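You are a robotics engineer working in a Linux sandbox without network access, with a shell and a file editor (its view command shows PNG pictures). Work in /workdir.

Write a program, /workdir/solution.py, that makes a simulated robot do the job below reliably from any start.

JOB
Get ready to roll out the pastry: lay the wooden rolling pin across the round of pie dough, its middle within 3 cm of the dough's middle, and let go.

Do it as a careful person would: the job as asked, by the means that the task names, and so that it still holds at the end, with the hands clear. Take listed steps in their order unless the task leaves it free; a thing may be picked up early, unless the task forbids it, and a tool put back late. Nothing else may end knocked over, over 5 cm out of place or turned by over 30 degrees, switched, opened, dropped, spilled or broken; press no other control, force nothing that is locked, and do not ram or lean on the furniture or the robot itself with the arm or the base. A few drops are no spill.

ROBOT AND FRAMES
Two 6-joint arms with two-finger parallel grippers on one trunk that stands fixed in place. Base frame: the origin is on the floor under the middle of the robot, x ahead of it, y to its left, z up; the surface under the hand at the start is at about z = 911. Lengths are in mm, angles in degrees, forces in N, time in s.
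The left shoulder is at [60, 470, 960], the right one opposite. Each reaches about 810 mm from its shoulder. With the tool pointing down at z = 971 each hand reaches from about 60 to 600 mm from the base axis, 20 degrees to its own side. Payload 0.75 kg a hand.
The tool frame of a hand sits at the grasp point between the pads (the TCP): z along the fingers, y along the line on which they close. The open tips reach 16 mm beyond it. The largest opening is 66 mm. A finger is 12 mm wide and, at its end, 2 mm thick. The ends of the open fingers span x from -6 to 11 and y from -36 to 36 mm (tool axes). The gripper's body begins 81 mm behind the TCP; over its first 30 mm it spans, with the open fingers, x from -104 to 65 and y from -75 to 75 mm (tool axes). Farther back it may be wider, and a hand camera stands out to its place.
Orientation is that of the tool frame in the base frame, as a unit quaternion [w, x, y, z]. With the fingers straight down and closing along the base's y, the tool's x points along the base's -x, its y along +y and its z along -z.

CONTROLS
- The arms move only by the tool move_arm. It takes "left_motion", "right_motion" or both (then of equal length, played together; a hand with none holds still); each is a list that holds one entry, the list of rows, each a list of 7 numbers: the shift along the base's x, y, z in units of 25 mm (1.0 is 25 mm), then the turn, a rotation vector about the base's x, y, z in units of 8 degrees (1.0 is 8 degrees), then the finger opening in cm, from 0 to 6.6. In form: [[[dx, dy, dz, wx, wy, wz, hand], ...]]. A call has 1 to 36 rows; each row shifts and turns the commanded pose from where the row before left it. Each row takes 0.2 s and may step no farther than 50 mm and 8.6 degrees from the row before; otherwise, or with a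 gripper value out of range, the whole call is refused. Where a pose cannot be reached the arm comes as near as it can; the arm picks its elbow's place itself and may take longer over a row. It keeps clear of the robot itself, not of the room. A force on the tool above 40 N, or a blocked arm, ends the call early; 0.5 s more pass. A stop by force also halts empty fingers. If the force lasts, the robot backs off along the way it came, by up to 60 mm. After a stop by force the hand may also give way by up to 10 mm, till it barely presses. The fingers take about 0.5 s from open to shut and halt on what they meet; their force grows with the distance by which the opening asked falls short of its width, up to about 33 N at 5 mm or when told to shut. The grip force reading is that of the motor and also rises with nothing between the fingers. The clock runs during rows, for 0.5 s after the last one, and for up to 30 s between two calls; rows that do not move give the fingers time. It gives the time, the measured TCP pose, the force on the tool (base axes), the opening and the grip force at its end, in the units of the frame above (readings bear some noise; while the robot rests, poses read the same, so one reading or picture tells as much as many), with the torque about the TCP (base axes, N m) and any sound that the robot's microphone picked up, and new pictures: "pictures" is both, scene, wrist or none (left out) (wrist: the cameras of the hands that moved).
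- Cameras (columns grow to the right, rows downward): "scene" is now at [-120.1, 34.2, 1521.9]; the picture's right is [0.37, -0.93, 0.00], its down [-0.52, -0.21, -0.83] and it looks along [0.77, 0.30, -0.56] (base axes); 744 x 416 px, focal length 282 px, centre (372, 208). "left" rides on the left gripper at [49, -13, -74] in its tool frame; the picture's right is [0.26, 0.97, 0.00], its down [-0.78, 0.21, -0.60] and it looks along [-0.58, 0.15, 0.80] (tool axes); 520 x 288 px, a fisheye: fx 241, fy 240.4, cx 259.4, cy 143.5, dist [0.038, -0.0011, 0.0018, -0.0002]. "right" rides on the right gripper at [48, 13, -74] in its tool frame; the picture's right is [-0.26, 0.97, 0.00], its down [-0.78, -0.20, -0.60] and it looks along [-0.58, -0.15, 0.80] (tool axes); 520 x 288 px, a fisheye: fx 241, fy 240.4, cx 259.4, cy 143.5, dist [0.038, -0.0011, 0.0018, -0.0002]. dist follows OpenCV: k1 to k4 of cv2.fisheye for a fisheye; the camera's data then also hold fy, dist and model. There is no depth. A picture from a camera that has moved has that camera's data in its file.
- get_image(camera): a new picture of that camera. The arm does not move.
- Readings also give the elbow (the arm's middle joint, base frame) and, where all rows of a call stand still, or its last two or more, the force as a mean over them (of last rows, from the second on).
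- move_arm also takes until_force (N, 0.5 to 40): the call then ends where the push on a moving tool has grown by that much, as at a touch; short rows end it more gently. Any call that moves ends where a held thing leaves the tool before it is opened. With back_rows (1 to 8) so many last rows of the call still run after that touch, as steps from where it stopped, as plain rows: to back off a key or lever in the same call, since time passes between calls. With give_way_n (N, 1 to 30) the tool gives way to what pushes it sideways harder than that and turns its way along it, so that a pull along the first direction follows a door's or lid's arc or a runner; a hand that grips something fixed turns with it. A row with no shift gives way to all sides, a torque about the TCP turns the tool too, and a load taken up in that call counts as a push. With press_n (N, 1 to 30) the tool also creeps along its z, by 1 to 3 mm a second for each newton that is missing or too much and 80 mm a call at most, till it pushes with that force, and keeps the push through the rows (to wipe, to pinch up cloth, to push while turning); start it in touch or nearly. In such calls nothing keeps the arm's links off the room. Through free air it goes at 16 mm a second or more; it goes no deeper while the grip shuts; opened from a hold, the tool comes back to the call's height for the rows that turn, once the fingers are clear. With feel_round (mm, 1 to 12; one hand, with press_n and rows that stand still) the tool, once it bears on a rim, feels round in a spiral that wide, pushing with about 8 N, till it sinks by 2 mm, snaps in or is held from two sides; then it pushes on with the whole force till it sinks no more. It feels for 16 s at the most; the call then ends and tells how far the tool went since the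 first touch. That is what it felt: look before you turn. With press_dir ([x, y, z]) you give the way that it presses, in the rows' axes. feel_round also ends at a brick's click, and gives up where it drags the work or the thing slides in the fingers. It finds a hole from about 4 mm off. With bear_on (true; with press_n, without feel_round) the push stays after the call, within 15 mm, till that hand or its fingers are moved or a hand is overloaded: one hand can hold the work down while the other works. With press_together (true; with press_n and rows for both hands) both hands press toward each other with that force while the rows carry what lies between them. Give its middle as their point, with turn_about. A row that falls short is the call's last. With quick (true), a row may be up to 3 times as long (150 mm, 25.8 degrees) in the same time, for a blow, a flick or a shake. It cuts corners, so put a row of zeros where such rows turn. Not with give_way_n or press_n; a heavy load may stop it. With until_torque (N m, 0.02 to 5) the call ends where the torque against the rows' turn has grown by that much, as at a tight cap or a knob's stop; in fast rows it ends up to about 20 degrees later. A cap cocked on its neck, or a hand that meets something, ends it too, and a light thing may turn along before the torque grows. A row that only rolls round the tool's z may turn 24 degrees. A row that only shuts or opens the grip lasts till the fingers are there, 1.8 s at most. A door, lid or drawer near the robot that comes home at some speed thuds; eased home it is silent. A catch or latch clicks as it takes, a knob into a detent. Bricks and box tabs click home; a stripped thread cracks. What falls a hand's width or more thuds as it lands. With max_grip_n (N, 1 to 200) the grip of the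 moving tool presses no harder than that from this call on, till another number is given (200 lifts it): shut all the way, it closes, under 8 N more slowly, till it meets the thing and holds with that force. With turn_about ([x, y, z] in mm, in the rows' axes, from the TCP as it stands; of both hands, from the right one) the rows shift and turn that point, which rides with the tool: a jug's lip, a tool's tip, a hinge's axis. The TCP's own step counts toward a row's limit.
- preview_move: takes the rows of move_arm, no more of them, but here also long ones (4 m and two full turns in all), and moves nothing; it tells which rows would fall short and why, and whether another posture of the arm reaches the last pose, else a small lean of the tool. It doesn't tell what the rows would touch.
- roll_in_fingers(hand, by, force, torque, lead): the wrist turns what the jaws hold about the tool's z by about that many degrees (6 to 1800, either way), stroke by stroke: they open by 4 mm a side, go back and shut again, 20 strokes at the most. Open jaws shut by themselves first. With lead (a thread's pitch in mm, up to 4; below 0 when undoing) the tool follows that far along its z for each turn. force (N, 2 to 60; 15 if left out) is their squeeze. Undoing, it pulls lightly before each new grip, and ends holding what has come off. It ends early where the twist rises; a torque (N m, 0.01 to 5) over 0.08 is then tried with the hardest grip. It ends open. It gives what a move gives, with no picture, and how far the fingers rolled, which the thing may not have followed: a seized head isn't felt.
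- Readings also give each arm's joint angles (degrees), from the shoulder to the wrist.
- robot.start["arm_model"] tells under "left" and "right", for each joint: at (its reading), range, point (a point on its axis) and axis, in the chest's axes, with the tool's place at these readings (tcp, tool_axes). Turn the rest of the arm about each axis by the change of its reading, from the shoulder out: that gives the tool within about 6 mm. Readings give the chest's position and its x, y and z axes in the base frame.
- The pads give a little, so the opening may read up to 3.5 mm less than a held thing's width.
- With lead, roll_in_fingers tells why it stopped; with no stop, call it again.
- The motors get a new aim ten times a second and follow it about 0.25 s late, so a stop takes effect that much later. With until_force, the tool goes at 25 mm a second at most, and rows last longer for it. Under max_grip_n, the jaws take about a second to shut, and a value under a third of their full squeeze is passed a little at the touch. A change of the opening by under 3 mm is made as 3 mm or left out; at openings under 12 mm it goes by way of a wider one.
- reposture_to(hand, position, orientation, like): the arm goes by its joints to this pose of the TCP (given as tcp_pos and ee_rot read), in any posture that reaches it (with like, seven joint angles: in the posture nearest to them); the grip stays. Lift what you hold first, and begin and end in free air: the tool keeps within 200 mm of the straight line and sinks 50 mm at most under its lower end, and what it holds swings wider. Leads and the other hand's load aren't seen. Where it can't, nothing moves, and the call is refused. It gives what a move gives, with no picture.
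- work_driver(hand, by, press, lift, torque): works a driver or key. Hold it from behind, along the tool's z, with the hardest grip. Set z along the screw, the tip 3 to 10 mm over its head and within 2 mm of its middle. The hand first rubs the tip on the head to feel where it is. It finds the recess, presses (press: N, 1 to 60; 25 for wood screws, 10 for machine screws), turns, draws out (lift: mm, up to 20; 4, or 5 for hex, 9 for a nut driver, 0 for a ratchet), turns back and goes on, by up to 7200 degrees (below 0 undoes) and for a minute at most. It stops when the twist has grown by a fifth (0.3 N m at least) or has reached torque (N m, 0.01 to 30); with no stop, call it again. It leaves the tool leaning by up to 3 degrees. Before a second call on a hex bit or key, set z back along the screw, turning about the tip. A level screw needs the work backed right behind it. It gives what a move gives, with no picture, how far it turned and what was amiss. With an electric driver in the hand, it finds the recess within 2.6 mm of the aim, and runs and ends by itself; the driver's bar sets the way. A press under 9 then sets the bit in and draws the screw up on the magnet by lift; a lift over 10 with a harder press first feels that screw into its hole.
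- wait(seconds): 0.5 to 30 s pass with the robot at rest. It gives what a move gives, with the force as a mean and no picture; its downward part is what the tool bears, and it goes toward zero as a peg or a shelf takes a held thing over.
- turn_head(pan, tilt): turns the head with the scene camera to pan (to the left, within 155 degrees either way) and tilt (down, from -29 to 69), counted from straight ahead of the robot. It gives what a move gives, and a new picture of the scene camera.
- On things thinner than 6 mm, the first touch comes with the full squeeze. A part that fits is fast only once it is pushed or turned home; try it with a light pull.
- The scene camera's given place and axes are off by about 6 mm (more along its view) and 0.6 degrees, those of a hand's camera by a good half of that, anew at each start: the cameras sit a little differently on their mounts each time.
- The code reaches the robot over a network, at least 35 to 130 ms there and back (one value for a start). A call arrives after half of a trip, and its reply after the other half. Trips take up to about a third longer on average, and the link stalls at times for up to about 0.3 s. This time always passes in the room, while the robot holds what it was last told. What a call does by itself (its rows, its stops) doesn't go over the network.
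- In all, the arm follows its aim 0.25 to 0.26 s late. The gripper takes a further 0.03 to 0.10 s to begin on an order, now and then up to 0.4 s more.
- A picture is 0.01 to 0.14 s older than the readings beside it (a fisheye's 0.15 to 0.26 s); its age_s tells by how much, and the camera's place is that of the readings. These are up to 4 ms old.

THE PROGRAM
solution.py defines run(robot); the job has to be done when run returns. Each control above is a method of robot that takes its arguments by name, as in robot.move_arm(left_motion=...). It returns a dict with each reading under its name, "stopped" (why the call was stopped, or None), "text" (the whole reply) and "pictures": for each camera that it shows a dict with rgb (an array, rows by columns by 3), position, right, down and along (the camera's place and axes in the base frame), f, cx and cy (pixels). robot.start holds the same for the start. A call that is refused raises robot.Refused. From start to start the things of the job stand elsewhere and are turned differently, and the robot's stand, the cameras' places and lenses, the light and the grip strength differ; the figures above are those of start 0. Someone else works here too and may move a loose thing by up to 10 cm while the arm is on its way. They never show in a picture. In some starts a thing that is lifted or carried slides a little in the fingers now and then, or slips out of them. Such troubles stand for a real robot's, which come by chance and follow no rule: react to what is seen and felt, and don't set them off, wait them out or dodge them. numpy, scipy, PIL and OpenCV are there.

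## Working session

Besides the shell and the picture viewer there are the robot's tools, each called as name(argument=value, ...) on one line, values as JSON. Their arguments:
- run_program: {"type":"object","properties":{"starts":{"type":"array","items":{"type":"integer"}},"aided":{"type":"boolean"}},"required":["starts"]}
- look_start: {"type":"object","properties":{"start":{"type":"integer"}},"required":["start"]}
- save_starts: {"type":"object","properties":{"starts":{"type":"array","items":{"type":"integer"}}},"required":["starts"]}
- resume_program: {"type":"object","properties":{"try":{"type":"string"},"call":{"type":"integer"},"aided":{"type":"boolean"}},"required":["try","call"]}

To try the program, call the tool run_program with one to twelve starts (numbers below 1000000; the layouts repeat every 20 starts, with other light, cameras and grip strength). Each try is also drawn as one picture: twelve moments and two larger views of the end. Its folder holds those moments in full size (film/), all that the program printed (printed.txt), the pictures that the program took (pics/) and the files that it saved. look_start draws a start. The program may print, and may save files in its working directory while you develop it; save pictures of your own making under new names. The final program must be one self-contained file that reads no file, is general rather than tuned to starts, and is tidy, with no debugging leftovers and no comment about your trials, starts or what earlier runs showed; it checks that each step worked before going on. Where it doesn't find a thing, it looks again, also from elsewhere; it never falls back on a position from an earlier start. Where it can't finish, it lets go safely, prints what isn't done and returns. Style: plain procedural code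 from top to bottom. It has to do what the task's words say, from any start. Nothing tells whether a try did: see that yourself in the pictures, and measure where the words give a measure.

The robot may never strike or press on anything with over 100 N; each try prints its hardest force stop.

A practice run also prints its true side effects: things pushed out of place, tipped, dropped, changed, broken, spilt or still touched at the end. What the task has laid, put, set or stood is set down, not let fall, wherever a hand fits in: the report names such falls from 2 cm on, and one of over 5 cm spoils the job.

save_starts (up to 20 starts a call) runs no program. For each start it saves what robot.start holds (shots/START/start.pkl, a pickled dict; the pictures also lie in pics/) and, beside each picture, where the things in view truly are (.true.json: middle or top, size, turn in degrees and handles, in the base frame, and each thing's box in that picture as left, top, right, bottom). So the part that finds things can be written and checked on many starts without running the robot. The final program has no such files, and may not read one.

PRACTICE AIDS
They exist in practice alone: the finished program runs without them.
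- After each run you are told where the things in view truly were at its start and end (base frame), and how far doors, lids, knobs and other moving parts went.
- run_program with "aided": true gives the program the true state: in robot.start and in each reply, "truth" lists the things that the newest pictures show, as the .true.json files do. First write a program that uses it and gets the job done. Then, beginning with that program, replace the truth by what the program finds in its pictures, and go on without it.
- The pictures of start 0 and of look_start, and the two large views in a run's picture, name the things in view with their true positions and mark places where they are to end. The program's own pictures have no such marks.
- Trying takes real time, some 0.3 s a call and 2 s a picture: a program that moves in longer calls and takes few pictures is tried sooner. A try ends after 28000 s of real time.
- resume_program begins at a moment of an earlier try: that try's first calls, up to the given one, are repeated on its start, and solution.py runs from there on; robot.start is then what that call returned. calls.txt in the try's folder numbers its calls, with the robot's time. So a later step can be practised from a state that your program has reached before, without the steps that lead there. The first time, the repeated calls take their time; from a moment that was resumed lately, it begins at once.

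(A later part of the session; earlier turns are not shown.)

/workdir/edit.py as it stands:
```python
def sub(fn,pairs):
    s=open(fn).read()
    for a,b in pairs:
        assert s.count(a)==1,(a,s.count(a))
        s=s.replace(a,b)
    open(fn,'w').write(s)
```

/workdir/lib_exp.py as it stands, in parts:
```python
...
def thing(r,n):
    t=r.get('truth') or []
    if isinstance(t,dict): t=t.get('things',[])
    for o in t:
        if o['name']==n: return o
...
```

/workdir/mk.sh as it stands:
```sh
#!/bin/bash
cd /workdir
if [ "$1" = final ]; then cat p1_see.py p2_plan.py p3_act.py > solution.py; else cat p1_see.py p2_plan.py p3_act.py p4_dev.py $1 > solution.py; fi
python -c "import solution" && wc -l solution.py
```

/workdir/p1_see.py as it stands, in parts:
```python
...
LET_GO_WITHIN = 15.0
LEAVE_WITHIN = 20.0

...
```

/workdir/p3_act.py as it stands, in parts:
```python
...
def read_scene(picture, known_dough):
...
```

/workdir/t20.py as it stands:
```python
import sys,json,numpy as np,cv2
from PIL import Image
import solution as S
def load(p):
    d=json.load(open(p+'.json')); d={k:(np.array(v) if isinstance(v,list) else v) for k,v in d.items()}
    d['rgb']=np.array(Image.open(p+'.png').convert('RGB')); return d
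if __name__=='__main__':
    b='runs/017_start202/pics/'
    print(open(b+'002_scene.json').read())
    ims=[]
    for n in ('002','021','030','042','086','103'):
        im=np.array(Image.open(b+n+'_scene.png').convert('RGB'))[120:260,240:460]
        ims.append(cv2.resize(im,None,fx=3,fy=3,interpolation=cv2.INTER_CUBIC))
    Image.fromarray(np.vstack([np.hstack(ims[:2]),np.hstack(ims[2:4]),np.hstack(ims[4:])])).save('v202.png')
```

```bash
cd /workdir && cat > t34.py <<'EOF'
from t20 import *
import glob,pickle
from lib_exp import thing
from multiprocessing import Pool
def one(fn):
    L=pickle.load(open(fn,'rb'))
    sv=[r for t,r in L if t=='survey' and r.get('pictures',{}).get('scene') is not None and r.get('truth')]
    if len(sv)<2: return []
    sc=S.read_scene(sv[0]['pictures']['scene'],None); out=[]
    for r in sv[1:]:
        sc=S.read_scene(r['pictures']['scene'],sc['dough']) or sc
        a,b=thing(r,'rolling pin'),thing(r,'pie dough')
        if a and b and a['centre'][2]>938:
            t=np.array(a['centre'][:2])-b['centre'][:2]; m=(sc['pin']['centre']-sc['dough']['centre'])[:2]
            out.append((fn[5:-8],t,m-t))
    return out
if __name__=='__main__':
    R=sum(Pool().map(one,sorted(glob.glob('runs/0*/log.pkl'))),[])
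    E=np.array([r[2] for r in R]); print(len(E),E.mean(0),E.std(0),np.percentile(np.linalg.norm(E,axis=1),[50,90,97,100]))
    for r in R:
        if np.linalg.norm(r[2])>6: print(r)
EOF
python t34.py
```

```text
29 [ 2.7 -0.2] [2.1 1.7] [3.2 5.8 6.6 6.8]
('018_start222', array([8., 1.]), array([6.7, 0.9]))
('018_start227', array([-3.,  2.]), array([ 6.4, -1.2]))
```

```bash
cd /workdir && python - <<'EOF'
from edit import sub
sub('p1_see.py',[('LEAVE_WITHIN = 20.0','LEAVE_WITHIN = 22.0')])
EOF
./mk.sh final; awk 'length>110' solution.py
```

```text
765 solution.py
```

run_program(starts=[5401,601,621,641,661,681,614,618])

```text
start 5401: the program ran to its end; ended at 55 s after 35 calls; force stops 0; side effects: none; picture: runs/024_start5401/film.png
truly, at the start (base frame, mm): rolling pin middle [391.0, -6.0, 931.0], turned -90.0 degrees; pie dough middle [669.0, -50.0, 918.0]; baking unit top drawer middle [481.0, 140.0, 744.0], slid to 0.0 (shut 0.0, open 420.0)
truly, at the end (base frame, mm): rolling pin middle [668.0, -46.0, 942.0], turned -75.0 degrees; pie dough middle [669.0, -50.0, 918.0]; front left hob knob middle [388.0, -528.0, 924.0], turned to 0.0 degrees (shut 0.0, open 180.0); back left hob knob middle [388.0, -618.0, 924.0], turned to 0.0 degrees (shut 0.0, open 180.0); cherry pie middle [575.0, 470.0, 939.0], turned -90.0 degrees; back right hob knob middle [388.0, -708.0, 924.0], turned to 0.0 degrees (shut 0.0, open 180.0); white pie dish middle [575.0, 470.0, 932.0], turned -90.0 degrees; oven mode dial middle [224.0, -462.0, 817.0], turned to 0.0 degrees (shut 0.0, open 270.0); hob grate middle [623.0, -484.0, 931.0], turned -90.0 degrees; front right hob knob middle [388.0, -798.0, 924.0], turned to 0.0 degrees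 (shut 0.0, open 180.0)
truly, parts that move: baking unit top drawer slides from 0 (shut) to 420 (open) mm: 0 at the start, 0 to 0 on the way, 0 at the end; front left hob knob turns from 0 (shut) to 180 (open) degrees: 0 at the start, 0 to 0 on the way, 0 at the end; back left hob knob turns from 0 (shut) to 180 (open) degrees: 0 at the start, 0 to 0 on the way, 0 at the end; back right hob knob turns from 0 (shut) to 180 (open) degrees: 0 at the start, 0 to 0 on the way, 0 at the end; oven mode dial turns from 0 (shut) to 270 (open) degrees: 0 at the start, 0 to 0 on the way, 0 at the end; front right hob knob turns from 0 (shut) to 180 (open) degrees: 0 at the start, 0 to 0 on the way, 0 at the end; baking unit middle drawer slides from 0 (shut) to 420 (open) mm: 0 at the start, 0 to 0 on the way, 0 at the end
The pin lies across the dough, 5 mm from its middle.

start 601: the program ran to its end; ended at 58 s after 33 calls; force stops 0; side effects: none; picture: runs/024_start601/film.png
truly, at the start (base frame, mm): rolling pin middle [391.0, -6.0, 931.0], turned -90.0 degrees; pie dough middle [669.0, -50.0, 918.0]; baking unit top drawer middle [481.0, 140.0, 744.0], slid to 0.0 (shut 0.0, open 420.0)
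truly, at the end (base frame, mm): rolling pin middle [659.0, -43.0, 944.0], turned -72.0 degrees; pie dough middle [669.0, -50.0, 918.0]; front left hob knob middle [388.0, -528.0, 924.0], turned to 0.0 degrees (shut 0.0, open 180.0); back left hob knob middle [388.0, -618.0, 924.0], turned to 0.0 degrees (shut 0.0, open 180.0); cherry pie middle [575.0, 470.0, 939.0], turned -90.0 degrees; back right hob knob middle [388.0, -708.0, 924.0], turned to 0.0 degrees (shut 0.0, open 180.0); white pie dish middle [575.0, 470.0, 932.0], turned -90.0 degrees; oven mode dial middle [224.0, -462.0, 817.0], turned to 0.0 degrees (shut 0.0, open 270.0); hob grate middle [624.0, -484.0, 931.0], turned -90.0 degrees; front right hob knob middle [388.0, -798.0, 924.0], turned to 0.0 degrees (shut 0.0, open 180.0)
truly, parts that move: baking unit top drawer slides from 0 (shut) to 420 (open) mm: 0 at the start, 0 to 0 on the way, 0 at the end; front left hob knob turns from 0 (shut) to 180 (open) degrees: 0 at the start, 0 to 0 on the way, 0 at the end; back left hob knob turns from 0 (shut) to 180 (open) degrees: 0 at the start, 0 to 0 on the way, 0 at the end; back right hob knob turns from 0 (shut) to 180 (open) degrees: 0 at the start, 0 to 0 on the way, 0 at the end; oven mode dial turns from 0 (shut) to 270 (open) degrees: 0 at the start, 0 to 0 on the way, 0 at the end; front right hob knob turns from 0 (shut) to 180 (open) degrees: 0 at the start, 0 to 0 on the way, 0 at the end; baking unit middle drawer slides from 0 (shut) to 420 (open) mm: 0 at the start, 0 to 0 on the way, 0 at the end
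The pin lies across the dough, 8 mm from its middle.

start 621: the program ran to its end; ended at 59 s after 39 calls; force stops 0; side effects: none; picture: runs/024_start621/film.png
truly, at the start (base frame, mm): rolling pin middle [391.0, -6.0, 931.0], turned -90.0 degrees; pie dough middle [669.0, -50.0, 918.0]; front left hob knob middle [388.0, -528.0, 924.0], turned to 0.0 degrees (shut 0.0, open 180.0); oven mode dial middle [224.0, -462.0, 817.0], turned to 0.0 degrees (shut 0.0, open 270.0); baking unit top drawer middle [481.0, 140.0, 744.0], slid to 0.0 (shut 0.0, open 420.0)
truly, at the end (base frame, mm): rolling pin middle [675.0, -54.0, 945.0], turned -77.0 degrees; pie dough middle [669.0, -50.0, 918.0]; front left hob knob middle [388.0, -528.0, 924.0], turned to 0.0 degrees (shut 0.0, open 180.0); back left hob knob middle [388.0, -618.0, 924.0], turned to 0.0 degrees (shut 0.0, open 180.0); back right hob knob middle [388.0, -708.0, 924.0], turned to 0.0 degrees (shut 0.0, open 180.0); oven mode dial middle [224.0, -462.0, 817.0], turned to 0.0 degrees (shut 0.0, open 270.0); cherry pie middle [575.0, 470.0, 939.0], turned -90.0 degrees; white pie dish middle [575.0, 470.0, 932.0], turned -90.0 degrees; hob grate middle [624.0, -484.0, 931.0], turned -90.0 degrees; front right hob knob middle [388.0, -798.0, 924.0], turned to 0.0 degrees (shut 0.0, open 180.0); pastry strip middle [476.0, 797.0, 916.0]
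truly, parts that move: front left hob knob turns from 0 (shut) to 180 (open) degrees: 0 at the start, 0 to 0 on the way, 0 at the end; oven mode dial turns from 0 (shut) to 270 (open) degrees: 0 at the start, 0 to 0 on the way, 0 at the end; baking unit top drawer slides from 0 (shut) to 420 (open) mm: 0 at the start, 0 to 0 on the way, 0 at the end; back left hob knob turns from 0 (shut) to 180 (open) degrees: 0 at the start, 0 to 0 on the way, 0 at the end; back right hob knob turns from 0 (shut) to 180 (open) degrees: 0 at the start, 0 to 0 on the way, 0 at the end; front right hob knob turns from 0 (shut) to 180 (open) degrees: 0 at the start, 0 to 0 on the way, 0 at the end; baking unit middle drawer slides from 0 (shut) to 420 (open) mm: 0 at the start, 0 to 0 on the way, 0 at the end
The pin lies across the dough, 12 mm from its middle.

start 641: the program ran to its end; ended at 63 s after 40 calls; force stops 1, the hardest at 40 N; side effects: none; picture: runs/024_start641/film.png
truly, at the start (base frame, mm): rolling pin middle [391.0, -6.0, 931.0], turned -90.0 degrees; pie dough middle [669.0, -50.0, 918.0]; baking unit top drawer middle [481.0, 140.0, 744.0], slid to 0.0 (shut 0.0, open 420.0); oven mode dial middle [224.0, -462.0, 817.0], turned to 0.0 degrees (shut 0.0, open 270.0)
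truly, at the end (base frame, mm): rolling pin middle [648.0, -34.0, 942.0], turned -75.0 degrees; pie dough middle [668.0, -50.0, 918.0]; front left hob knob middle [388.0, -528.0, 924.0], turned to 0.0 degrees (shut 0.0, open 180.0); back left hob knob middle [388.0, -618.0, 924.0], turned to 0.0 degrees (shut 0.0, open 180.0); cherry pie middle [575.0, 470.0, 939.0], turned -90.0 degrees; back right hob knob middle [388.0, -708.0, 924.0], turned to 0.0 degrees (shut 0.0, open 180.0); white pie dish middle [575.0, 470.0, 932.0], turned -90.0 degrees; oven mode dial middle [224.0, -462.0, 817.0], turned to 0.0 degrees (shut 0.0, open 270.0); hob grate middle [624.0, -484.0, 931.0], turned -90.0 degrees; front right hob knob middle [388.0, -798.0, 924.0], turned to 0.0 degrees (shut 0.0, open 180.0)
truly, parts that move: baking unit top drawer slides from 0 (shut) to 420 (open) mm: 0 at the start, 0 to 0 on the way, 0 at the end; oven mode dial turns from 0 (shut) to 270 (open) degrees: 0 at the start, 0 to 0 on the way, 0 at the end; front left hob knob turns from 0 (shut) to 180 (open) degrees: 0 at the start, 0 to 0 on the way, 0 at the end; back left hob knob turns from 0 (shut) to 180 (open) degrees: 0 at the start, 0 to 0 on the way, 0 at the end; back right hob knob turns from 0 (shut) to 180 (open) degrees: 0 at the start, 0 to 0 on the way, 0 at the end; front right hob knob turns from 0 (shut) to 180 (open) degrees: 0 at the start, 0 to 0 on the way, 0 at the end; baking unit middle drawer slides from 0 (shut) to 420 (open) mm: 0 at the start, 0 to 0 on the way, 0 at the end
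The pin lies across the dough, 21 mm from its middle.

start 661: the program ran to its end; ended at 60 s after 37 calls; force stops 0; side effects: none; picture: runs/024_start661/film.png
truly, at the start (base frame, mm): rolling pin middle [391.0, -6.0, 931.0], turned -90.0 degrees; pie dough middle [669.0, -50.0, 918.0]; baking unit top drawer middle [481.0, 140.0, 744.0], slid to 0.0 (shut 0.0, open 420.0); oven mode dial middle [224.0, -462.0, 817.0], turned to 0.0 degrees (shut 0.0, open 270.0)
truly, at the end (base frame, mm): rolling pin middle [674.0, -48.0, 944.0], turned -81.0 degrees; pie dough middle [669.0, -50.0, 918.0]; front left hob knob middle [388.0, -528.0, 924.0], turned to 0.0 degrees (shut 0.0, open 180.0); back left hob knob middle [388.0, -618.0, 924.0], turned to 0.0 degrees (shut 0.0, open 180.0); back right hob knob middle [388.0, -708.0, 924.0], turned to 0.0 degrees (shut 0.0, open 180.0); oven mode dial middle [224.0, -462.0, 817.0], turned to 0.0 degrees (shut 0.0, open 270.0); cherry pie middle [575.0, 470.0, 939.0], turned -90.0 degrees; white pie dish middle [575.0, 470.0, 932.0], turned -90.0 degrees; hob grate middle [623.0, -484.0, 931.0], turned -90.0 degrees; front right hob knob middle [388.0, -798.0, 924.0], turned to 0.0 degrees (shut 0.0, open 180.0); pastry strip middle [476.0, 797.0, 916.0]
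truly, parts that move: baking unit top drawer slides from 0 (shut) to 420 (open) mm: 0 at the start, 0 to 0 on the way, 0 at the end; oven mode dial turns from 0 (shut) to 270 (open) degrees: 0 at the start, 0 to 0 on the way, 0 at the end; front left hob knob turns from 0 (shut) to 180 (open) degrees: 0 at the start, 0 to 0 on the way, 0 at the end; back left hob knob turns from 0 (shut) to 180 (open) degrees: 0 at the start, 0 to 0 on the way, 0 at the end; back right hob knob turns from 0 (shut) to 180 (open) degrees: 0 at the start, 0 to 0 on the way, 0 at the end; front right hob knob turns from 0 (shut) to 180 (open) degrees: 0 at the start, 0 to 0 on the way, 0 at the end; baking unit middle drawer slides from 0 (shut) to 420 (open) mm: 0 at the start, 0 to 0 on the way, 0 at the end
The pin lies across the dough, 9 mm from its middle.

start 681: the program ran to its end; ended at 217 s after 130 calls; force stops 0; side effects: none; picture: runs/024_start681/film.png
truly, at the start (base frame, mm): rolling pin middle [391.0, -6.0, 931.0], turned -90.0 degrees; pie dough middle [669.0, -50.0, 918.0]; front left hob knob middle [388.0, -528.0, 924.0], turned to 0.0 degrees (shut 0.0, open 180.0); baking unit top drawer middle [481.0, 140.0, 744.0], slid to 0.0 (shut 0.0, open 420.0); oven mode dial middle [224.0, -462.0, 817.0], turned to 0.0 degrees (shut 0.0, open 270.0)
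truly, at the end (base frame, mm): rolling pin middle [623.0, -12.0, 939.0], turned -79.0 degrees; pie dough middle [669.0, -50.0, 917.0]; front left hob knob middle [388.0, -528.0, 924.0], turned to 0.0 degrees (shut 0.0, open 180.0); back left hob knob middle [388.0, -618.0, 924.0], turned to 0.0 degrees (shut 0.0, open 180.0); back right hob knob middle [388.0, -708.0, 924.0], turned to 0.0 degrees (shut 0.0, open 180.0); oven mode dial middle [224.0, -462.0, 817.0], turned to 0.0 degrees (shut 0.0, open 270.0); cherry pie middle [575.0, 470.0, 939.0], turned -90.0 degrees; white pie dish middle [575.0, 470.0, 932.0], turned -90.0 degrees; hob grate middle [624.0, -484.0, 931.0], turned -90.0 degrees; front right hob knob middle [388.0, -798.0, 924.0], turned to 0.0 degrees (shut 0.0, open 180.0)
truly, parts that move: front left hob knob turns from 0 (shut) to 180 (open) degrees: 0 at the start, 0 to 0 on the way, 0 at the end; baking unit top drawer slides from 0 (shut) to 420 (open) mm: 0 at the start, 0 to 0 on the way, 0 at the end; oven mode dial turns from 0 (shut) to 270 (open) degrees: 0 at the start, 0 to 0 on the way, 0 at the end; back left hob knob turns from 0 (shut) to 180 (open) degrees: 0 at the start, 0 to 0 on the way, 0 at the end; back right hob knob turns from 0 (shut) to 180 (open) degrees: 0 at the start, 0 to 0 on the way, 0 at the end; front right hob knob turns from 0 (shut) to 180 (open) degrees: 0 at the start, 0 to 0 on the way, 0 at the end; baking unit middle drawer slides from 0 (shut) to 420 (open) mm: 0 at the start, 0 to 0 on the way, 0 at the end
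Starting over: the pin slipped or was held up on its way
Starting over: the pin slipped or was held up on its way
Starting over: the pin slipped or was held up on its way
Starting over: the pin slipped or was held up on its way
Not done: the pin lies 61 mm from the dough's middle; the arms cannot reach both the pin and the dough

start 614: the program ran to its end; ended at 58 s after 36 calls; force stops 0; side effects: none; picture: runs/024_start614/film.png
truly, at the start (base frame, mm): rolling pin middle [398.0, -40.0, 931.0], turned -90.0 degrees; pie dough middle [674.0, -56.0, 918.0]; cherry pie middle [485.0, 387.0, 939.0], turned -90.0 degrees; white pie dish middle [485.0, 387.0, 932.0], turned -90.0 degrees; baking unit top drawer middle [531.0, 90.0, 744.0], slid to 0.0 (shut 0.0, open 420.0)
truly, at the end (base frame, mm): rolling pin middle [672.0, -62.0, 944.0], turned -83.0 degrees; pie dough middle [674.0, -56.0, 918.0]; front left hob knob middle [438.0, -578.0, 924.0], turned to 0.0 degrees (shut 0.0, open 180.0); cherry pie middle [485.0, 387.0, 939.0], turned -90.0 degrees; white pie dish middle [485.0, 387.0, 932.0], turned -90.0 degrees; back left hob knob middle [438.0, -668.0, 924.0], turned to 0.0 degrees (shut 0.0, open 180.0); oven mode dial middle [274.0, -512.0, 817.0], turned to 0.0 degrees (shut 0.0, open 270.0); pastry strip middle [386.0, 714.0, 916.0]; pastry strip middle [433.0, 713.0, 916.0]; pastry strip middle [477.0, 717.0, 916.0]; back right hob knob middle [438.0, -758.0, 924.0], turned to 0.0 degrees (shut 0.0, open 180.0); pastry strip middle [526.0, 714.0, 916.0]; baking sheet middle [550.0, 715.0, 919.0], turned 0.0 degrees; hob grate middle [674.0, -534.0, 931.0], turned -90.0 degrees; pastry strip middle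 [574.0, 711.0, 916.0]
truly, parts that move: baking unit top drawer slides from 0 (shut) to 420 (open) mm: 0 at the start, 0 to 0 on the way, 0 at the end; front left hob knob turns from 0 (shut) to 180 (open) degrees: 0 at the start, 0 to 0 on the way, 0 at the end; back left hob knob turns from 0 (shut) to 180 (open) degrees: 0 at the start, 0 to 0 on the way, 0 at the end; oven mode dial turns from 0 (shut) to 270 (open) degrees: 0 at the start, 0 to 0 on the way, 0 at the end; back right hob knob turns from 0 (shut) to 180 (open) degrees: 0 at the start, 0 to 0 on the way, 0 at the end
The pin lies across the dough, 6 mm from its middle.

start 618: the program ran to its end; ended at 60 s after 37 calls; force stops 2, the hardest at 40 N; side effects: none; picture: runs/024_start618/film.png
truly, at the start (base frame, mm): rolling pin middle [394.0, 172.0, 931.0], turned -90.0 degrees; pie dough middle [565.0, 20.0, 918.0]; cherry pie middle [431.0, 570.0, 939.0], turned -90.0 degrees; white pie dish middle [431.0, 570.0, 932.0], turned -90.0 degrees; oven mode dial middle [274.0, -362.0, 817.0], turned to 0.0 degrees (shut 0.0, open 270.0)
truly, at the end (base frame, mm): rolling pin middle [552.0, 15.0, 944.0], turned -132.0 degrees; pie dough middle [565.0, 20.0, 918.0]; back left hob knob middle [438.0, -518.0, 924.0], turned to 0.0 degrees (shut 0.0, open 180.0); front left hob knob middle [438.0, -428.0, 924.0], turned to 0.0 degrees (shut 0.0, open 180.0); cherry pie middle [431.0, 570.0, 939.0], turned -90.0 degrees; white pie dish middle [431.0, 570.0, 932.0], turned -90.0 degrees; back right hob knob middle [438.0, -608.0, 924.0], turned to 0.0 degrees (shut 0.0, open 180.0); front right hob knob middle [438.0, -698.0, 924.0], turned to 0.0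 degrees (shut 0.0, open 180.0); oven mode dial middle [274.0, -362.0, 817.0], turned to 0.0 degrees (shut 0.0, open 270.0); oven temperature dial middle [274.0, -702.0, 817.0], turned to 0.0 degrees (shut 0.0, open 260.0)
truly, parts that move: oven mode dial turns from 0 (shut) to 270 (open) degrees: 0 at the start, 0 to 0 on the way, 0 at the end; front left hob knob turns from 0 (shut) to 180 (open) degrees: 0 at the start, 0 to 0 on the way, 0 at the end; back left hob knob turns from 0 (shut) to 180 (open) degrees: 0 at the start, 0 to 0 on the way, 0 at the end; back right hob knob turns from 0 (shut) to 180 (open) degrees: 0 at the start, 0 to 0 on the way, 0 at the end; front right hob knob turns from 0 (shut) to 180 (open) degrees: 0 at the start, 0 to 0 on the way, 0 at the end; oven temperature dial turns from 0 (shut) to 260 (open) degrees: 0 at the start, 0 to 0 on the way, 0 at the end; baking unit top drawer slides from 0 (shut) to 420 (open) mm: 0 at the start, 0 to 0 on the way, 0 at the end
The pin lies across the dough, 9 mm from its middle.
```

View /workdir/runs/024_start681/film.png

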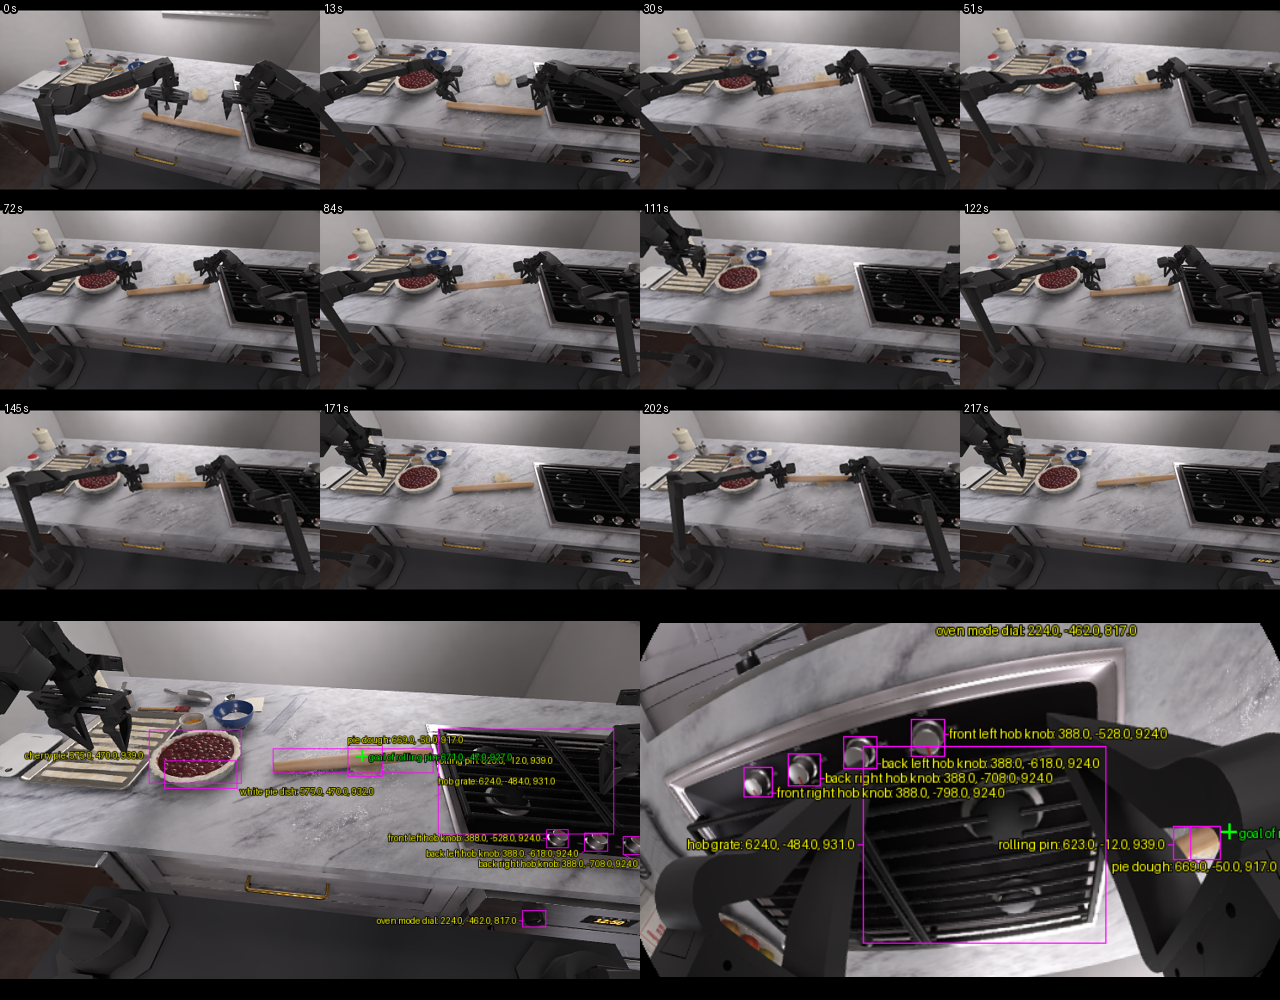

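```bash
cd /workdir && cp solution.py good_v4.py && ./mk.sh && cat tr.py lib_exp.py
```

```text
796 solution.py
import sys,glob,pickle,numpy as np
from lib_exp import pose,thing,reach
np.set_printoptions(precision=1,suppress=True,linewidth=250)
f=lambda a,p=0:'['+' '.join('%.*f'%(p,x) for x in a)+']'
L=pickle.load(open(sorted(glob.glob(f'runs/{sys.argv[1]}/log.pkl'))[-1],'rb'))
lo,hi=(int(sys.argv[2]),int(sys.argv[3])) if len(sys.argv)>2 else (0,999)
last=None
for i,(t,r) in enumerate(L):
    if not lo<=i<=hi: continue
    s=f"{i} {r.get('time_s','')} {t.replace("run/","")[:30]}"
    loc=r['_loc']
    g=loc.get('grips')
    if g:
        d=' '.join(f"{x['hand'][0]} s{x['along']:.0f} l{x['lean']} sh{f(x['shift'])} tu{f(x['turn'].as_rotvec(degrees=True))}" for x in g)
        if d!=last: print('   GRIPS',d);last=d
    for h in('left','right'):
        if h+'_motion' in r['_args']:
            p,R=pose(r,h);s+=f" |{h[0]} {f(p)}"
            if h in loc.get('targets',{}): s+=f" e{f(p-loc['targets'][h][0])}"
            s+=f" F{f(r[h+'_contact_force'])} o{r[h+'_opening']:.0f}"
    a=thing(r,'rolling pin');b=thing(r,'pie dough')
    if a and r.get('pictures'): s+=f" PIN{f(a['centre'])} y{a.get('yaw',0)%180:.0f} t{a.get('tilt')}"
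    if b and r.get('pictures'): s+=f" D{f(b['centre'][:2])}"
    if r.get('stopped'): s+=' STOP '+r['stopped'][:90]
    print(s)
import numpy as np, pickle
from scipy.spatial.transform import Rotation as Rot
np.set_printoptions(precision=1,suppress=True,linewidth=200)
def pose(r,h):
    q=r[h+'_ee_rot']
    return np.array(r[h+'_tcp_pos'],float),Rot.from_quat([q[1],q[2],q[3],q[0]])
def thing(r,n):
    t=r.get('truth') or []
    if isinstance(t,dict): t=t.get('things',[])
    for o in t:
        if o['name']==n: return o
def show(tag,r,h):
    p,R=pose(r,h)
    M=R.as_matrix()
    print(tag,'t',r['time_s'],'p',p,'z',np.round(M[:,2],3).tolist(),'y',np.round(M[:,1],3).tolist(),'F',r[h+'_contact_force'],'M',r[h+'_moment'],'open',r[h+'_opening'],r[h+'_gripper_force'],'q',r[h+'_joint angles'],'stop',r['stopped'])
    a=thing(r,'rolling pin');b=thing(r,'pie dough')
    if a: print('      pin',a['centre'],a.get('yaw'),a.get('tilt'),a.get('foot_top_z'))
    if b: print('      dough',b['centre'],b.get('top_z'))
def rows(p0,R0,p1,R1,op,step=30,turn=8,still=0):
    d=p1-p0;w=(R1*R0.inv()).as_rotvec(degrees=True)
    n=int(max(1,np.ceil(np.linalg.norm(d)/step),np.ceil(np.linalg.norm(w)/turn)))
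    return [[*(d/n/25),*(w/n/8),op/10]]*n+[[0,0,0,0,0,0,op/10]]*still
def down(yaw):
    return Rot.from_euler('z',yaw,degrees=True)*Rot.from_matrix(np.diag([-1.,1,-1]))
SH={'left':np.array([60,470,960.]),'right':np.array([60,-470,960.])}
def tool(psi,al,be):
    return Rot.from_euler('z',psi,degrees=True)*Rot.from_euler('x',be,degrees=True)*Rot.from_euler('y',-al,degrees=True)*down(0)
def reach(h,p,R): return np.linalg.norm(p-200*R.as_matrix()[:,2]-SH[h])
CMD={};OFF={}
def go(robot,tag,T,op,pic='scene',step=20,still=1,**k):
    n=1;D={}
    for h,(p,R) in T.items():
        o=OFF.setdefault(h,np.zeros(6))
        p=p+o[:3];R=Rot.from_rotvec(o[3:],degrees=True)*R
        d=p-CMD[h][0];w=(R*CMD[h][1].inv()).as_rotvec(degrees=True)
        D[h]=(d,w);CMD[h]=(p,R)
        n=int(max(n,np.ceil(np.linalg.norm(d)/step),np.ceil(np.linalg.norm(w)/min(8,step/3))))
    m={h+'_motion':[[[float(v) for v in (*(d/n/25),*(w/n/8),op/10)]]*n+[[0,0,0,0,0,0,op/10]]*still] for h,(d,w) in D.items()}
    r=robot.move_arm(**m,pictures=pic,**k)
    for h,(p,R) in T.items():
        pm,Rm=pose(r,h)
        print(tag,h,'err',pm-p,(Rm*R.inv()).as_rotvec(degrees=True),'off',OFF[h],'reach %.0f'%reach(h,pm,Rm),'p',pm,'F',r[h+'_contact_force'],'M',r[h+'_moment'],r[h+'_opening'],r[h+'_gripper_force'],r['stopped'])
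        if r['stopped']: CMD[h]=(pm,Rm)
    a=thing(r,'rolling pin');b=thing(r,'pie dough')
    if a: print('      pin',a['centre'],a.get('yaw'),a.get('tilt'),a.get('foot_top_z'),'dough',b and b['centre'])
    return r
def servo(robot,tag,T,op,n=2,**k):
    r=go(robot,tag,T,op,**k)
    for i in range(n):
        for h,(p,R) in T.items():
            pm,Rm=pose(r,h)
            OFF[h]+=0.8*np.r_[p-pm,(R*Rm.inv()).as_rotvec(degrees=True)]
        r=go(robot,tag+'+',T,op,**k)
    return r
```

run_program(starts=[681,641,618], aided=true)

```text
start 681: the program ran to its end; ended at 116 s after 72 calls; force stops 0; side effects: none; picture: runs/025_start681/film.png
truly, at the start (base frame, mm): rolling pin middle [391.0, -6.0, 931.0], turned -90.0 degrees; pie dough middle [669.0, -50.0, 918.0]; front left hob knob middle [388.0, -528.0, 924.0], turned to 0.0 degrees (shut 0.0, open 180.0); baking unit top drawer middle [481.0, 140.0, 744.0], slid to 0.0 (shut 0.0, open 420.0); oven mode dial middle [224.0, -462.0, 817.0], turned to 0.0 degrees (shut 0.0, open 270.0)
truly, at the end (base frame, mm): rolling pin middle [675.0, -51.0, 944.0], turned -78.0 degrees; pie dough middle [669.0, -50.0, 918.0]; front left hob knob middle [388.0, -528.0, 924.0], turned to 0.0 degrees (shut 0.0, open 180.0); back left hob knob middle [388.0, -618.0, 924.0], turned to 0.0 degrees (shut 0.0, open 180.0); back right hob knob middle [388.0, -708.0, 924.0], turned to 0.0 degrees (shut 0.0, open 180.0); oven mode dial middle [224.0, -462.0, 817.0], turned to 0.0 degrees (shut 0.0, open 270.0); cherry pie middle [575.0, 470.0, 939.0], turned -90.0 degrees; white pie dish middle [575.0, 470.0, 932.0], turned -90.0 degrees; hob grate middle [624.0, -484.0, 931.0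], turned -90.0 degrees; front right hob knob middle [388.0, -798.0, 924.0], turned to 0.0 degrees (shut 0.0, open 180.0); pastry strip middle [476.0, 797.0, 916.0]
truly, parts that move: front left hob knob turns from 0 (shut) to 180 (open) degrees: 0 at the start, 0 to 0 on the way, 0 at the end; baking unit top drawer slides from 0 (shut) to 420 (open) mm: 0 at the start, 0 to 0 on the way, 0 at the end; oven mode dial turns from 0 (shut) to 270 (open) degrees: 0 at the start, 0 to 0 on the way, 0 at the end; back left hob knob turns from 0 (shut) to 180 (open) degrees: 0 at the start, 0 to 0 on the way, 0 at the end; back right hob knob turns from 0 (shut) to 180 (open) degrees: 0 at the start, 0 to 0 on the way, 0 at the end; front right hob knob turns from 0 (shut) to 180 (open) degrees: 0 at the start, 0 to 0 on the way, 0 at the end; baking unit middle drawer slides from 0 (shut) to 420 (open) mm: 0 at the start, 0 to 0 on the way, 0 at the end
Starting over: the pin slipped or was held up on its way
The pin lies across the dough, 9 mm from its middle.

start 641: the program ran to its end; ended at 65 s after 44 calls; force stops 2, the hardest at 40 N; side effects: none; picture: runs/025_start641/film.png
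truly, at the start (base frame, mm): rolling pin middle [391.0, -6.0, 931.0], turned -90.0 degrees; pie dough middle [669.0, -50.0, 918.0]; baking unit top drawer middle [481.0, 140.0, 744.0], slid to 0.0 (shut 0.0, open 420.0); oven mode dial middle [224.0, -462.0, 817.0], turned to 0.0 degrees (shut 0.0, open 270.0)
truly, at the end (base frame, mm): rolling pin middle [645.0, -35.0, 942.0], turned -75.0 degrees; pie dough middle [669.0, -50.0, 918.0]; front left hob knob middle [388.0, -528.0, 924.0], turned to 0.0 degrees (shut 0.0, open 180.0); back left hob knob middle [388.0, -618.0, 924.0], turned to 0.0 degrees (shut 0.0, open 180.0); back right hob knob middle [388.0, -708.0, 924.0], turned to 0.0 degrees (shut 0.0, open 180.0); oven mode dial middle [224.0, -462.0, 817.0], turned to 0.0 degrees (shut 0.0, open 270.0); cherry pie middle [575.0, 470.0, 939.0], turned -90.0 degrees; white pie dish middle [575.0, 470.0, 932.0], turned -90.0 degrees; hob grate middle [624.0, -484.0, 931.0], turned -90.0 degrees; front right hob knob middle [388.0, -798.0, 924.0], turned to 0.0 degrees (shut 0.0, open 180.0); pastry strip middle [476.0, 797.0, 916.0]
truly, parts that move: baking unit top drawer slides from 0 (shut) to 420 (open) mm: 0 at the start, 0 to 0 on the way, 0 at the end; oven mode dial turns from 0 (shut) to 270 (open) degrees: 0 at the start, 0 to 0 on the way, 0 at the end; front left hob knob turns from 0 (shut) to 180 (open) degrees: 0 at the start, 0 to 0 on the way, 0 at the end; back left hob knob turns from 0 (shut) to 180 (open) degrees: 0 at the start, 0 to 0 on the way, 0 at the end; back right hob knob turns from 0 (shut) to 180 (open) degrees: 0 at the start, 0 to 0 on the way, 0 at the end; front right hob knob turns from 0 (shut) to 180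 (open) degrees: 0 at the start, 0 to 0 on the way, 0 at the end; baking unit middle drawer slides from 0 (shut) to 420 (open) mm: 0 at the start, 0 to 0 on the way, 0 at the end
The pin lies across the dough, 24 mm from its middle.

start 618: the program ran to its end; ended at 61 s after 37 calls; force stops 2, the hardest at 40 N; side effects: none; picture: runs/025_start618/film.png
truly, at the start (base frame, mm): rolling pin middle [394.0, 172.0, 931.0], turned -90.0 degrees; pie dough middle [565.0, 20.0, 918.0]; cherry pie middle [431.0, 570.0, 939.0], turned -90.0 degrees; white pie dish middle [431.0, 570.0, 932.0], turned -90.0 degrees; oven mode dial middle [274.0, -362.0, 817.0], turned to 0.0 degrees (shut 0.0, open 270.0)
truly, at the end (base frame, mm): rolling pin middle [556.0, 14.0, 944.0], turned -135.0 degrees; pie dough middle [565.0, 20.0, 918.0]; front left hob knob middle [438.0, -428.0, 924.0], turned to 0.0 degrees (shut 0.0, open 180.0); back left hob knob middle [438.0, -518.0, 924.0], turned to 0.0 degrees (shut 0.0, open 180.0); cherry pie middle [431.0, 570.0, 939.0], turned -90.0 degrees; white pie dish middle [431.0, 570.0, 932.0], turned -90.0 degrees; back right hob knob middle [438.0, -608.0, 924.0], turned to 0.0 degrees (shut 0.0, open 180.0); front right hob knob middle [438.0, -698.0, 924.0], turned to 0.0 degrees (shut 0.0, open 180.0); oven mode dial middle [274.0, -362.0, 817.0], turned to 0.0 degrees (shut 0.0, open 270.0); oven temperature dial middle [274.0, -702.0, 817.0], turned to 0.0 degrees (shut 0.0, open 260.0)
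truly, parts that move: oven mode dial turns from 0 (shut) to 270 (open) degrees: 0 at the start, 0 to 0 on the way, 0 at the end; front left hob knob turns from 0 (shut) to 180 (open) degrees: 0 at the start, 0 to 0 on the way, 0 at the end; back left hob knob turns from 0 (shut) to 180 (open) degrees: 0 at the start, 0 to 0 on the way, 0 at the end; back right hob knob turns from 0 (shut) to 180 (open) degrees: 0 at the start, 0 to 0 on the way, 0 at the end; front right hob knob turns from 0 (shut) to 180 (open) degrees: 0 at the start, 0 to 0 on the way, 0 at the end; oven temperature dial turns from 0 (shut) to 260 (open) degrees: 0 at the start, 0 to 0 on the way, 0 at the end; baking unit top drawer slides from 0 (shut) to 420 (open) mm: 0 at the start, 0 to 0 on the way, 0 at the end
Starting over: the pin slipped or was held up on its way
The pin lies across the dough, 4 mm from its middle.
```

```bash
cd /workdir && python tr.py 025_start681 11 32 | cut -c1-260; echo; python tr.py 025_start641 11 44 | cut -c1-300; echo;  python tr.py 025_start618 11 32 | cut -c1-300
```

```text
   GRIPS l s195 l28 sh[-4 0 1] tu[0 0 0] r s-195 l0 sh[2 -0 3] tu[-0 0 0]
11 20.5 lift_pin/hold_still |l [389 187 935] F[-6 4 4] o36 |r [392 -198 936] F[-4 -1 4] o36
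12 21.6 lift_pin/carry_to/move |l [386 187 955] e[-3 0 -21] F[-0 -2 -12] o36 |r [389 -198 956] e[-3 0 -21] F[-2 1 -11] o36
13 22.6 lift_pin/carry_to/move |l [389 187 976] e[-0 1 -1] F[-1 -1 -12] o36 |r [393 -197 977] e[0 1 -0] F[0 1 -10] o36
14  lay_pin/carry_pin/head_view PIN[391 -6 971] y90 t1 D[669 -50]
15 24.0 lay_pin/carry_pin/carry_to/mov |l [390 187 977] e[1 0 1] F[-2 -1 -11] o36 |r [393 -198 978] e[1 0 1] F[0 1 -12] o36
16 26.1 lay_pin/carry_pin/carry_to/mov |l [433 198 980] e[-0 -0 3] F[-2 2 -7] o36 |r [504 -178 990] e[-1 1 12] F[-20 -12 -9] o36
17 26.9 lay_pin/carry_pin/carry_to/mov |l [433 198 980] e[-1 -1 4] F[-10 5 -9] o36 |r [506 -179 980] e[1 -0 2] F[-17 -11 -8] o36
18 28.8 lay_pin/carry_pin/carry_to/mov |l [474 200 979] e[-2 1 3] F[-13 8 -4] o36 |r [590 -165 974] e[-3 2 -3] F[-14 -6 -4] o36
19 29.5 lay_pin/carry_pin/carry_to/mov |l [480 198 977] e[-35 7 1] F[-15 10 -5] o36 |r [592 -168 974] e[-66 -4 -4] F[-7 -3 -1] o36
20 30.3 lay_pin/carry_pin/carry_to/mov |l [487 197 977] e[-29 5 1] F[-16 10 -4] o36 |r [595 -171 973] e[-63 -7 -4] F[-6 -3 -1] o36
21 31.3 lay_pin/carry_pin/carry_to/mov |l [493 196 976] e[-22 4 1] F[-17 9 -5] o36 |r [597 -173 973] e[-61 -9 -4] F[-0 -2 1] o36
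22 32.4 lay_pin/carry_pin/carry_to/mov |l [498 195 976] e[-17 3 0] F[-17 10 -3] o36 |r [600 -175 971] e[-58 -11 -6] F[-5 -4 -1] o36
23 35.9 set_down/hold_still |l [502 194 957] F[2 -2 5] o37 |r [601 -177 937] F[31 16 8] o36
24 39.5 set_down/hold_still |l [503 194 944] F[0 0 6] o37 |r [600 -177 936] F[-15 -12 -7] o36
25 43.2 set_down/hold_still |l [503 194 939] F[-0 2 3] o37 |r [600 -177 936] F[-27 -18 -8] o36
26 46.8 set_down/hold_still |l [503 195 935] F[1 1 4] o37 |r [600 -177 938] F[-27 -19 -8] o36
27 50.4 set_down/hold_still |l [504 194 933] F[-0 0 3] o37 |r [600 -177 939] F[-10 -8 -1] o36
28 53.9 set_down/hold_still |l [504 194 933] F[-4 2 2] o37 |r [601 -177 938] F[-7 -6 0] o36
29 55.3 let_go/hold_still |l [507 196 935] F[3 1 3] o62 |r [597 -172 937] F[-28 -16 -6] o63 PIN[554 7 930] y104 t17 D[669 -50]
30 56.1 let_go/move |l [502 196 935] e[-5 0 -14] F[-8 4 -7] o63 |r [597 -172 950] e[0 0 -1] F[-26 -17 -7] o63
31 57.0 let_go/move |l [502 196 946] e[1 -5 -4] F[17 -10 -0] o63 |r [594 -173 943] e[0 1 -10] F[22 11 5] o63
32 58.0 let_go/move |l [497 207 967] e[2 -0 2] F[15 -9 -2] o63 |r [590 -174 956] e[0 0 -15] F[-1 -1 -8] o63

   GRIPS l s195 l10 sh[26 0 3] tu[0 1 1] r s-135 l0 sh[22 0 1] tu[-0 0 2]
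11 20.8 lift_pin/settle/move |l [390 189 936] e[-1 1 -2] F[-8 4 -0] o66 |r [392 -138 932] e[-0 -1 -4] F[8 8 3] o66
12 21.6 lift_pin/settle/move |l [390 189 935] e[-2 1 -3] F[-11 8 -3] o66 |r [391 -137 931] e[-1 0 -5] F[-2 -1 -3] o66
13 22.5 lift_pin/settle/move |l [391 189 936] e[-1 1 -2] F[-12 9 -4] o66 |r [392 -137 931] e[-1 0 -5] F[6 6 -1] o66
14 23.6 lift_pin/hold_still |l [391 189 936] F[-10 7 -2] o44 |r [392 -137 931] F[5 5 -1] o44
15 25.0 lift_pin/hold_still |l [391 189 936] F[-5 4 -1] o36 |r [392 -137 931] F[5 5 -0] o38
16 26.3 lift_pin/carry_to/move |l [393 188 964] e[2 -0 -14] F[-1 1 -11] o36 |r [392 -138 964] e[-1 0 -12] F[0 -0 -12] o38
17 27.1 lift_pin/carry_to/move |l [394 189 976] e[2 0 -2] F[-0 3 -12] o36 |r [394 -137 978] e[1 0 2] F[-1 -2 -11] o38
18  lay_pin/carry_pin/head_view PIN[393 -6 975] y90 t1 D[669 -50]
19 28.6 lay_pin/carry_pin/carry_to/mov |l [394 189 980] e[2 0 2] F[9 -4 -7] o36 |r [394 -137 981] e[2 1 5] F[16 14 2] o38
20 30.2 lay_pin/carry_pin/carry_to/mov |l [412 214 983] e[1 -2 6] F[16 -9 1] o36 |r [445 -109 988] e[-5 -2 13] F[-17 -18 -10] o38
21 31.1 lay_pin/carry_pin/carry_to/mov |l [411 216 979] e[-0 1 1] F[14 -7 1] o36 |r [451 -106 978] e[1 1 2] F[-17 -18 -9] o38
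22 32.5 lay_pin/carry_pin/carry_to/mov |l [435 228 977] e[-3 -1 -1] F[15 -8 1] o36 |r [502 -90 974] e[-0 0 -2] F[-24 -22 -11] o38
23 34.1 lay_pin/carry_pin/carry_to/mov |l [466 229 987] e[-3 1 9] F[-11 8 -4] o36 |r [550 -83 972] e[-2 3 -3] F[-25 -21 -10] o38
24 35.6 lay_pin/carry_pin/carry_to/mov |l [506 215 978] e[-0 1 0] F[-13 9 -4] o36 |r [598 -95 974] e[-0 1 -2] F[-20 -14 -7] o38
25 37.0 lay_pin/carry_pin/carry_to/mov |l [546 187 974] e[-2 -3 -3] F[-16 11 -5] o36 |r [642 -120 952] e[1 -0 -24] F[22 16 -0] o38
26 38.2 lay_pin/carry_pin/carry_to/mov |l [549 189 976] e[1 -1 -2] F[-9 6 -3] o36 |r [643 -120 966] e[2 -0 -10] F[-2 0 -11] o37
27 39.7 lay_pin/carry_pin/carry_to/mov |l [582 169 962] e[-13 15 -15] F[21 -17 0] o36 |r [665 -143 972] e[-15 15 -3] F[-33 -19 -10] o37 STOP stopped in row 4 (right hand): the force on the tool passed its limit at 40 N (the reading
28 40.7 lay_pin/carry_pin/carry_to/mov |l [589 155 990] e[-5 2 13] F[-18 17 -7] o36 |r [680 -154 976] e[-0 4 0] F[14 8 4] o37
29 41.6 lay_pin/carry_pin/carry_to/mov |l [593 151 976] e[-2 -2 -0] F[-21 17 -8] o36 |r [681 -159 963] e[1 -1 -12] F[27 16 3] o37
30 42.5 lay_pin/carry_pin/carry_to/mov |l [594 151 977] e[-1 -2 0] F[-22 16 -7] o36 |r [680 -160 964] e[-0 -2 -12] F[-5 -3 -10] o37
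31  lay_pin/carry_pin/head_view PIN[645 -37 967] y105 t40 D[669 -50]
32 44.3 lay_pin/set_down/hold_still |l [595 151 974] F[4 -3 1] o36 |r [679 -160 960] F[-27 -15 -8] o37 STOP stopped in row 4 (right hand): the force on the tool passed its limit at 40 N (the reading
33 47.9 lay_pin/set_down/hold_still |l [594 150 959] F[4 -4 6] o36 |r [680 -160 939] F[20 10 5] o37
34 51.5 lay_pin/set_down/hold_still |l [594 150 958] F[4 -4 7] o36 |r [681 -160 938] F[12 7 3] o37
35  lay_pin/head_view PIN[646 -37 944] y105 t40 D[669 -50]
36 53.8 let_go/hold_still |l [594 151 958] F[1 -1 2] o52 |r [682 -160 941] F[24 14 9] o51 PIN[645 -36 943] y105 t41 D[669 -50]
37 54.6 let_go/move |l [593 151 961] e[-1 0 -11] F[-16 12 -6] o52 |r [681 -160 955] e[-1 -0 0] F[-26 -15 -6] o52
38 55.5 let_go/move |l [589 152 960] e[4 1 -12] F[19 -15 -0] o52 |r [674 -163 941] e[0 -1 -14] F[30 16 2] o51
39 56.8 let_go/move |l [575 147 984] e[0 -3 -1] F[20 -16 1] o52 |r [664 -164 964] e[0 1 -6] F[28 16 2] o52
40 57.8 let_go/move |l [564 150 1006] e[2 1 0] F[18 -13 0] o52 |r [656 -168 992] e[4 1 2] F[26 14 2] o52
41 59.6 let_go/move |l [548 149 1076] e[0 -0 -4] F[-1 2 -10] o52 |r [639 -170 1062] e[0 2 -3] F[-3 -2 -9] o52
42 63.1 survey/settle/move |l [302 471 1186] e[2 1 28] F[12 -1 10] o66 |r [301 -467 1189] e[1 3 31] F[11 1 10] o66
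43 63.9 survey/settle/move |l [298 473 1157] e[-2 3 -1] F[12 -0 11] o66 |r [297 -474 1158] e[-3 -4 0] F[11 2 11] o66
44 65.1 survey PIN[645 -35 942] y105 t40 D[669 -50]

   GRIPS l s135 l0 sh[4 -0 5] tu[-0 -5 -1] r s-195 l20 sh[11 -0 5] tu[0 -2 0]
11 20.4 lift_pin/settle/move |l [390 303 941] e[-0 -1 2] F[1 -2 8] o66 |r [391 -22 940] e[-2 2 0] F[2 3 6] o66
12 21.3 lift_pin/hold_still |l [390 303 941] F[-1 1 4] o44 |r [391 -23 938] F[4 3 5] o44
13 22.7 lift_pin/hold_still |l [391 303 941] F[0 -0 8] o39 |r [392 -23 938] F[-12 -12 1] o36
14 23.9 lift_pin/carry_to/move |l [387 302 961] e[-3 -1 -18] F[-0 -2 -12] o39 |r [388 -23 964] e[-5 -0 -16] F[-8 -9 -9] o36
15 24.8 lift_pin/carry_to/move |l [391 304 977] e[0 1 -3] F[1 -1 -14] o39 |r [395 -22 974] e[2 1 -6] F[-5 -6 -9] o36
16 25.6 lift_pin/carry_to/move |l [390 304 980] e[-0 1 1] F[6 -1 -10] o39 |r [395 -22 976] e[2 1 -4] F[17 21 1] o36
17  lay_pin/carry_pin/head_view PIN[394 173 969] y90 t1 D[565 20]
18 27.0 lay_pin/carry_pin/carry_to/mov |l [390 303 980] e[0 0 1] F[6 -2 -8] o39 |r [394 -23 980] e[1 0 -0] F[18 20 -1] o35
19 29.2 lay_pin/carry_pin/carry_to/mov |l [477 241 989] e[-1 2 10] F[-17 9 -7] o39 |r [380 -74 985] e[0 -2 5] F[15 16 -0] o35
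20 31.1 lay_pin/carry_pin/carry_to/mov |l [551 185 977] e[4 1 -2] F[-24 14 -9] o39 |r [380 -100 983] e[2 -1 3] F[13 16 -1] o34
21 32.5 lay_pin/carry_pin/carry_to/mov |l [588 153 977] e[-0 2 -2] F[-28 18 -10] o39 |r [383 -110 987] e[-1 2 7] F[6 9 -2] o34
22 34.0 lay_pin/carry_pin/carry_to/mov |l [623 122 976] e[-1 -3 -3] F[-32 17 -10] o39 |r [396 -124 987] e[-3 -2 7] F[-9 -15 -4] o33
23 35.5 lay_pin/carry_pin/carry_to/mov |l [647 120 959] e[3 -2 -20] F[-14 7 -3] o38 |r [417 -127 977] e[-3 1 -3] F[2 1 -2] o33 STOP stopped in row 3 (left hand): the force on the tool passed its limit at 40 N (the readings
24 36.5 lay_pin/carry_pin/carry_to/mov |l [646 120 959] e[1 -2 -20] F[29 -15 -1] o38 |r [416 -127 976] e[-3 2 -4] F[-1 1 -3] o33
25 37.5 lay_pin/carry_pin/carry_to/mov |l [645 122 960] e[-1 -1 -18] F[0 -0 1] o38 |r [416 -127 976] e[-3 2 -3] F[-0 -0 -0] o33 STOP stopped in row 2 (left hand): the force on the tool passed its limit at 40 N (the readings
26 38.4 lay_pin/carry_pin/carry_to/mov |l [646 121 960] e[1 -2 -18] F[17 -8 -2] o38 |r [417 -128 976] e[-2 1 -4] F[-3 -4 -3] o33
27 42.0 set_down/hold_still |l [648 123 955] F[13 -6 -2] o38 |r [419 -128 960] F[-1 2 5] o33
28 45.6 set_down/hold_still |l [649 124 953] F[17 -8 5] o38 |r [420 -129 954] F[0 3 7] o33
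29 49.1 set_down/hold_still |l [649 124 953] F[-0 2 1] o38 |r [420 -129 954] F[0 2 7] o33
30 50.5 let_go/hold_still |l [647 122 952] F[14 -6 3] o52 |r [420 -128 952] F[1 4 6] o52 PIN[557 14 944] y44 t38 D[565 20]
31 51.3 let_go/move |l [645 122 959] e[-2 1 -7] F[-20 10 -7] o52 |r [418 -131 951] e[-2 -3 -15] F[-4 -6 -6] o52
32 52.3 let_go/move |l [643 126 952] e[1 -3 -14] F[33 -16 2] o52 |r [412 -127 957] e[2 -1 -8] F[2 -0 -10] o52
```

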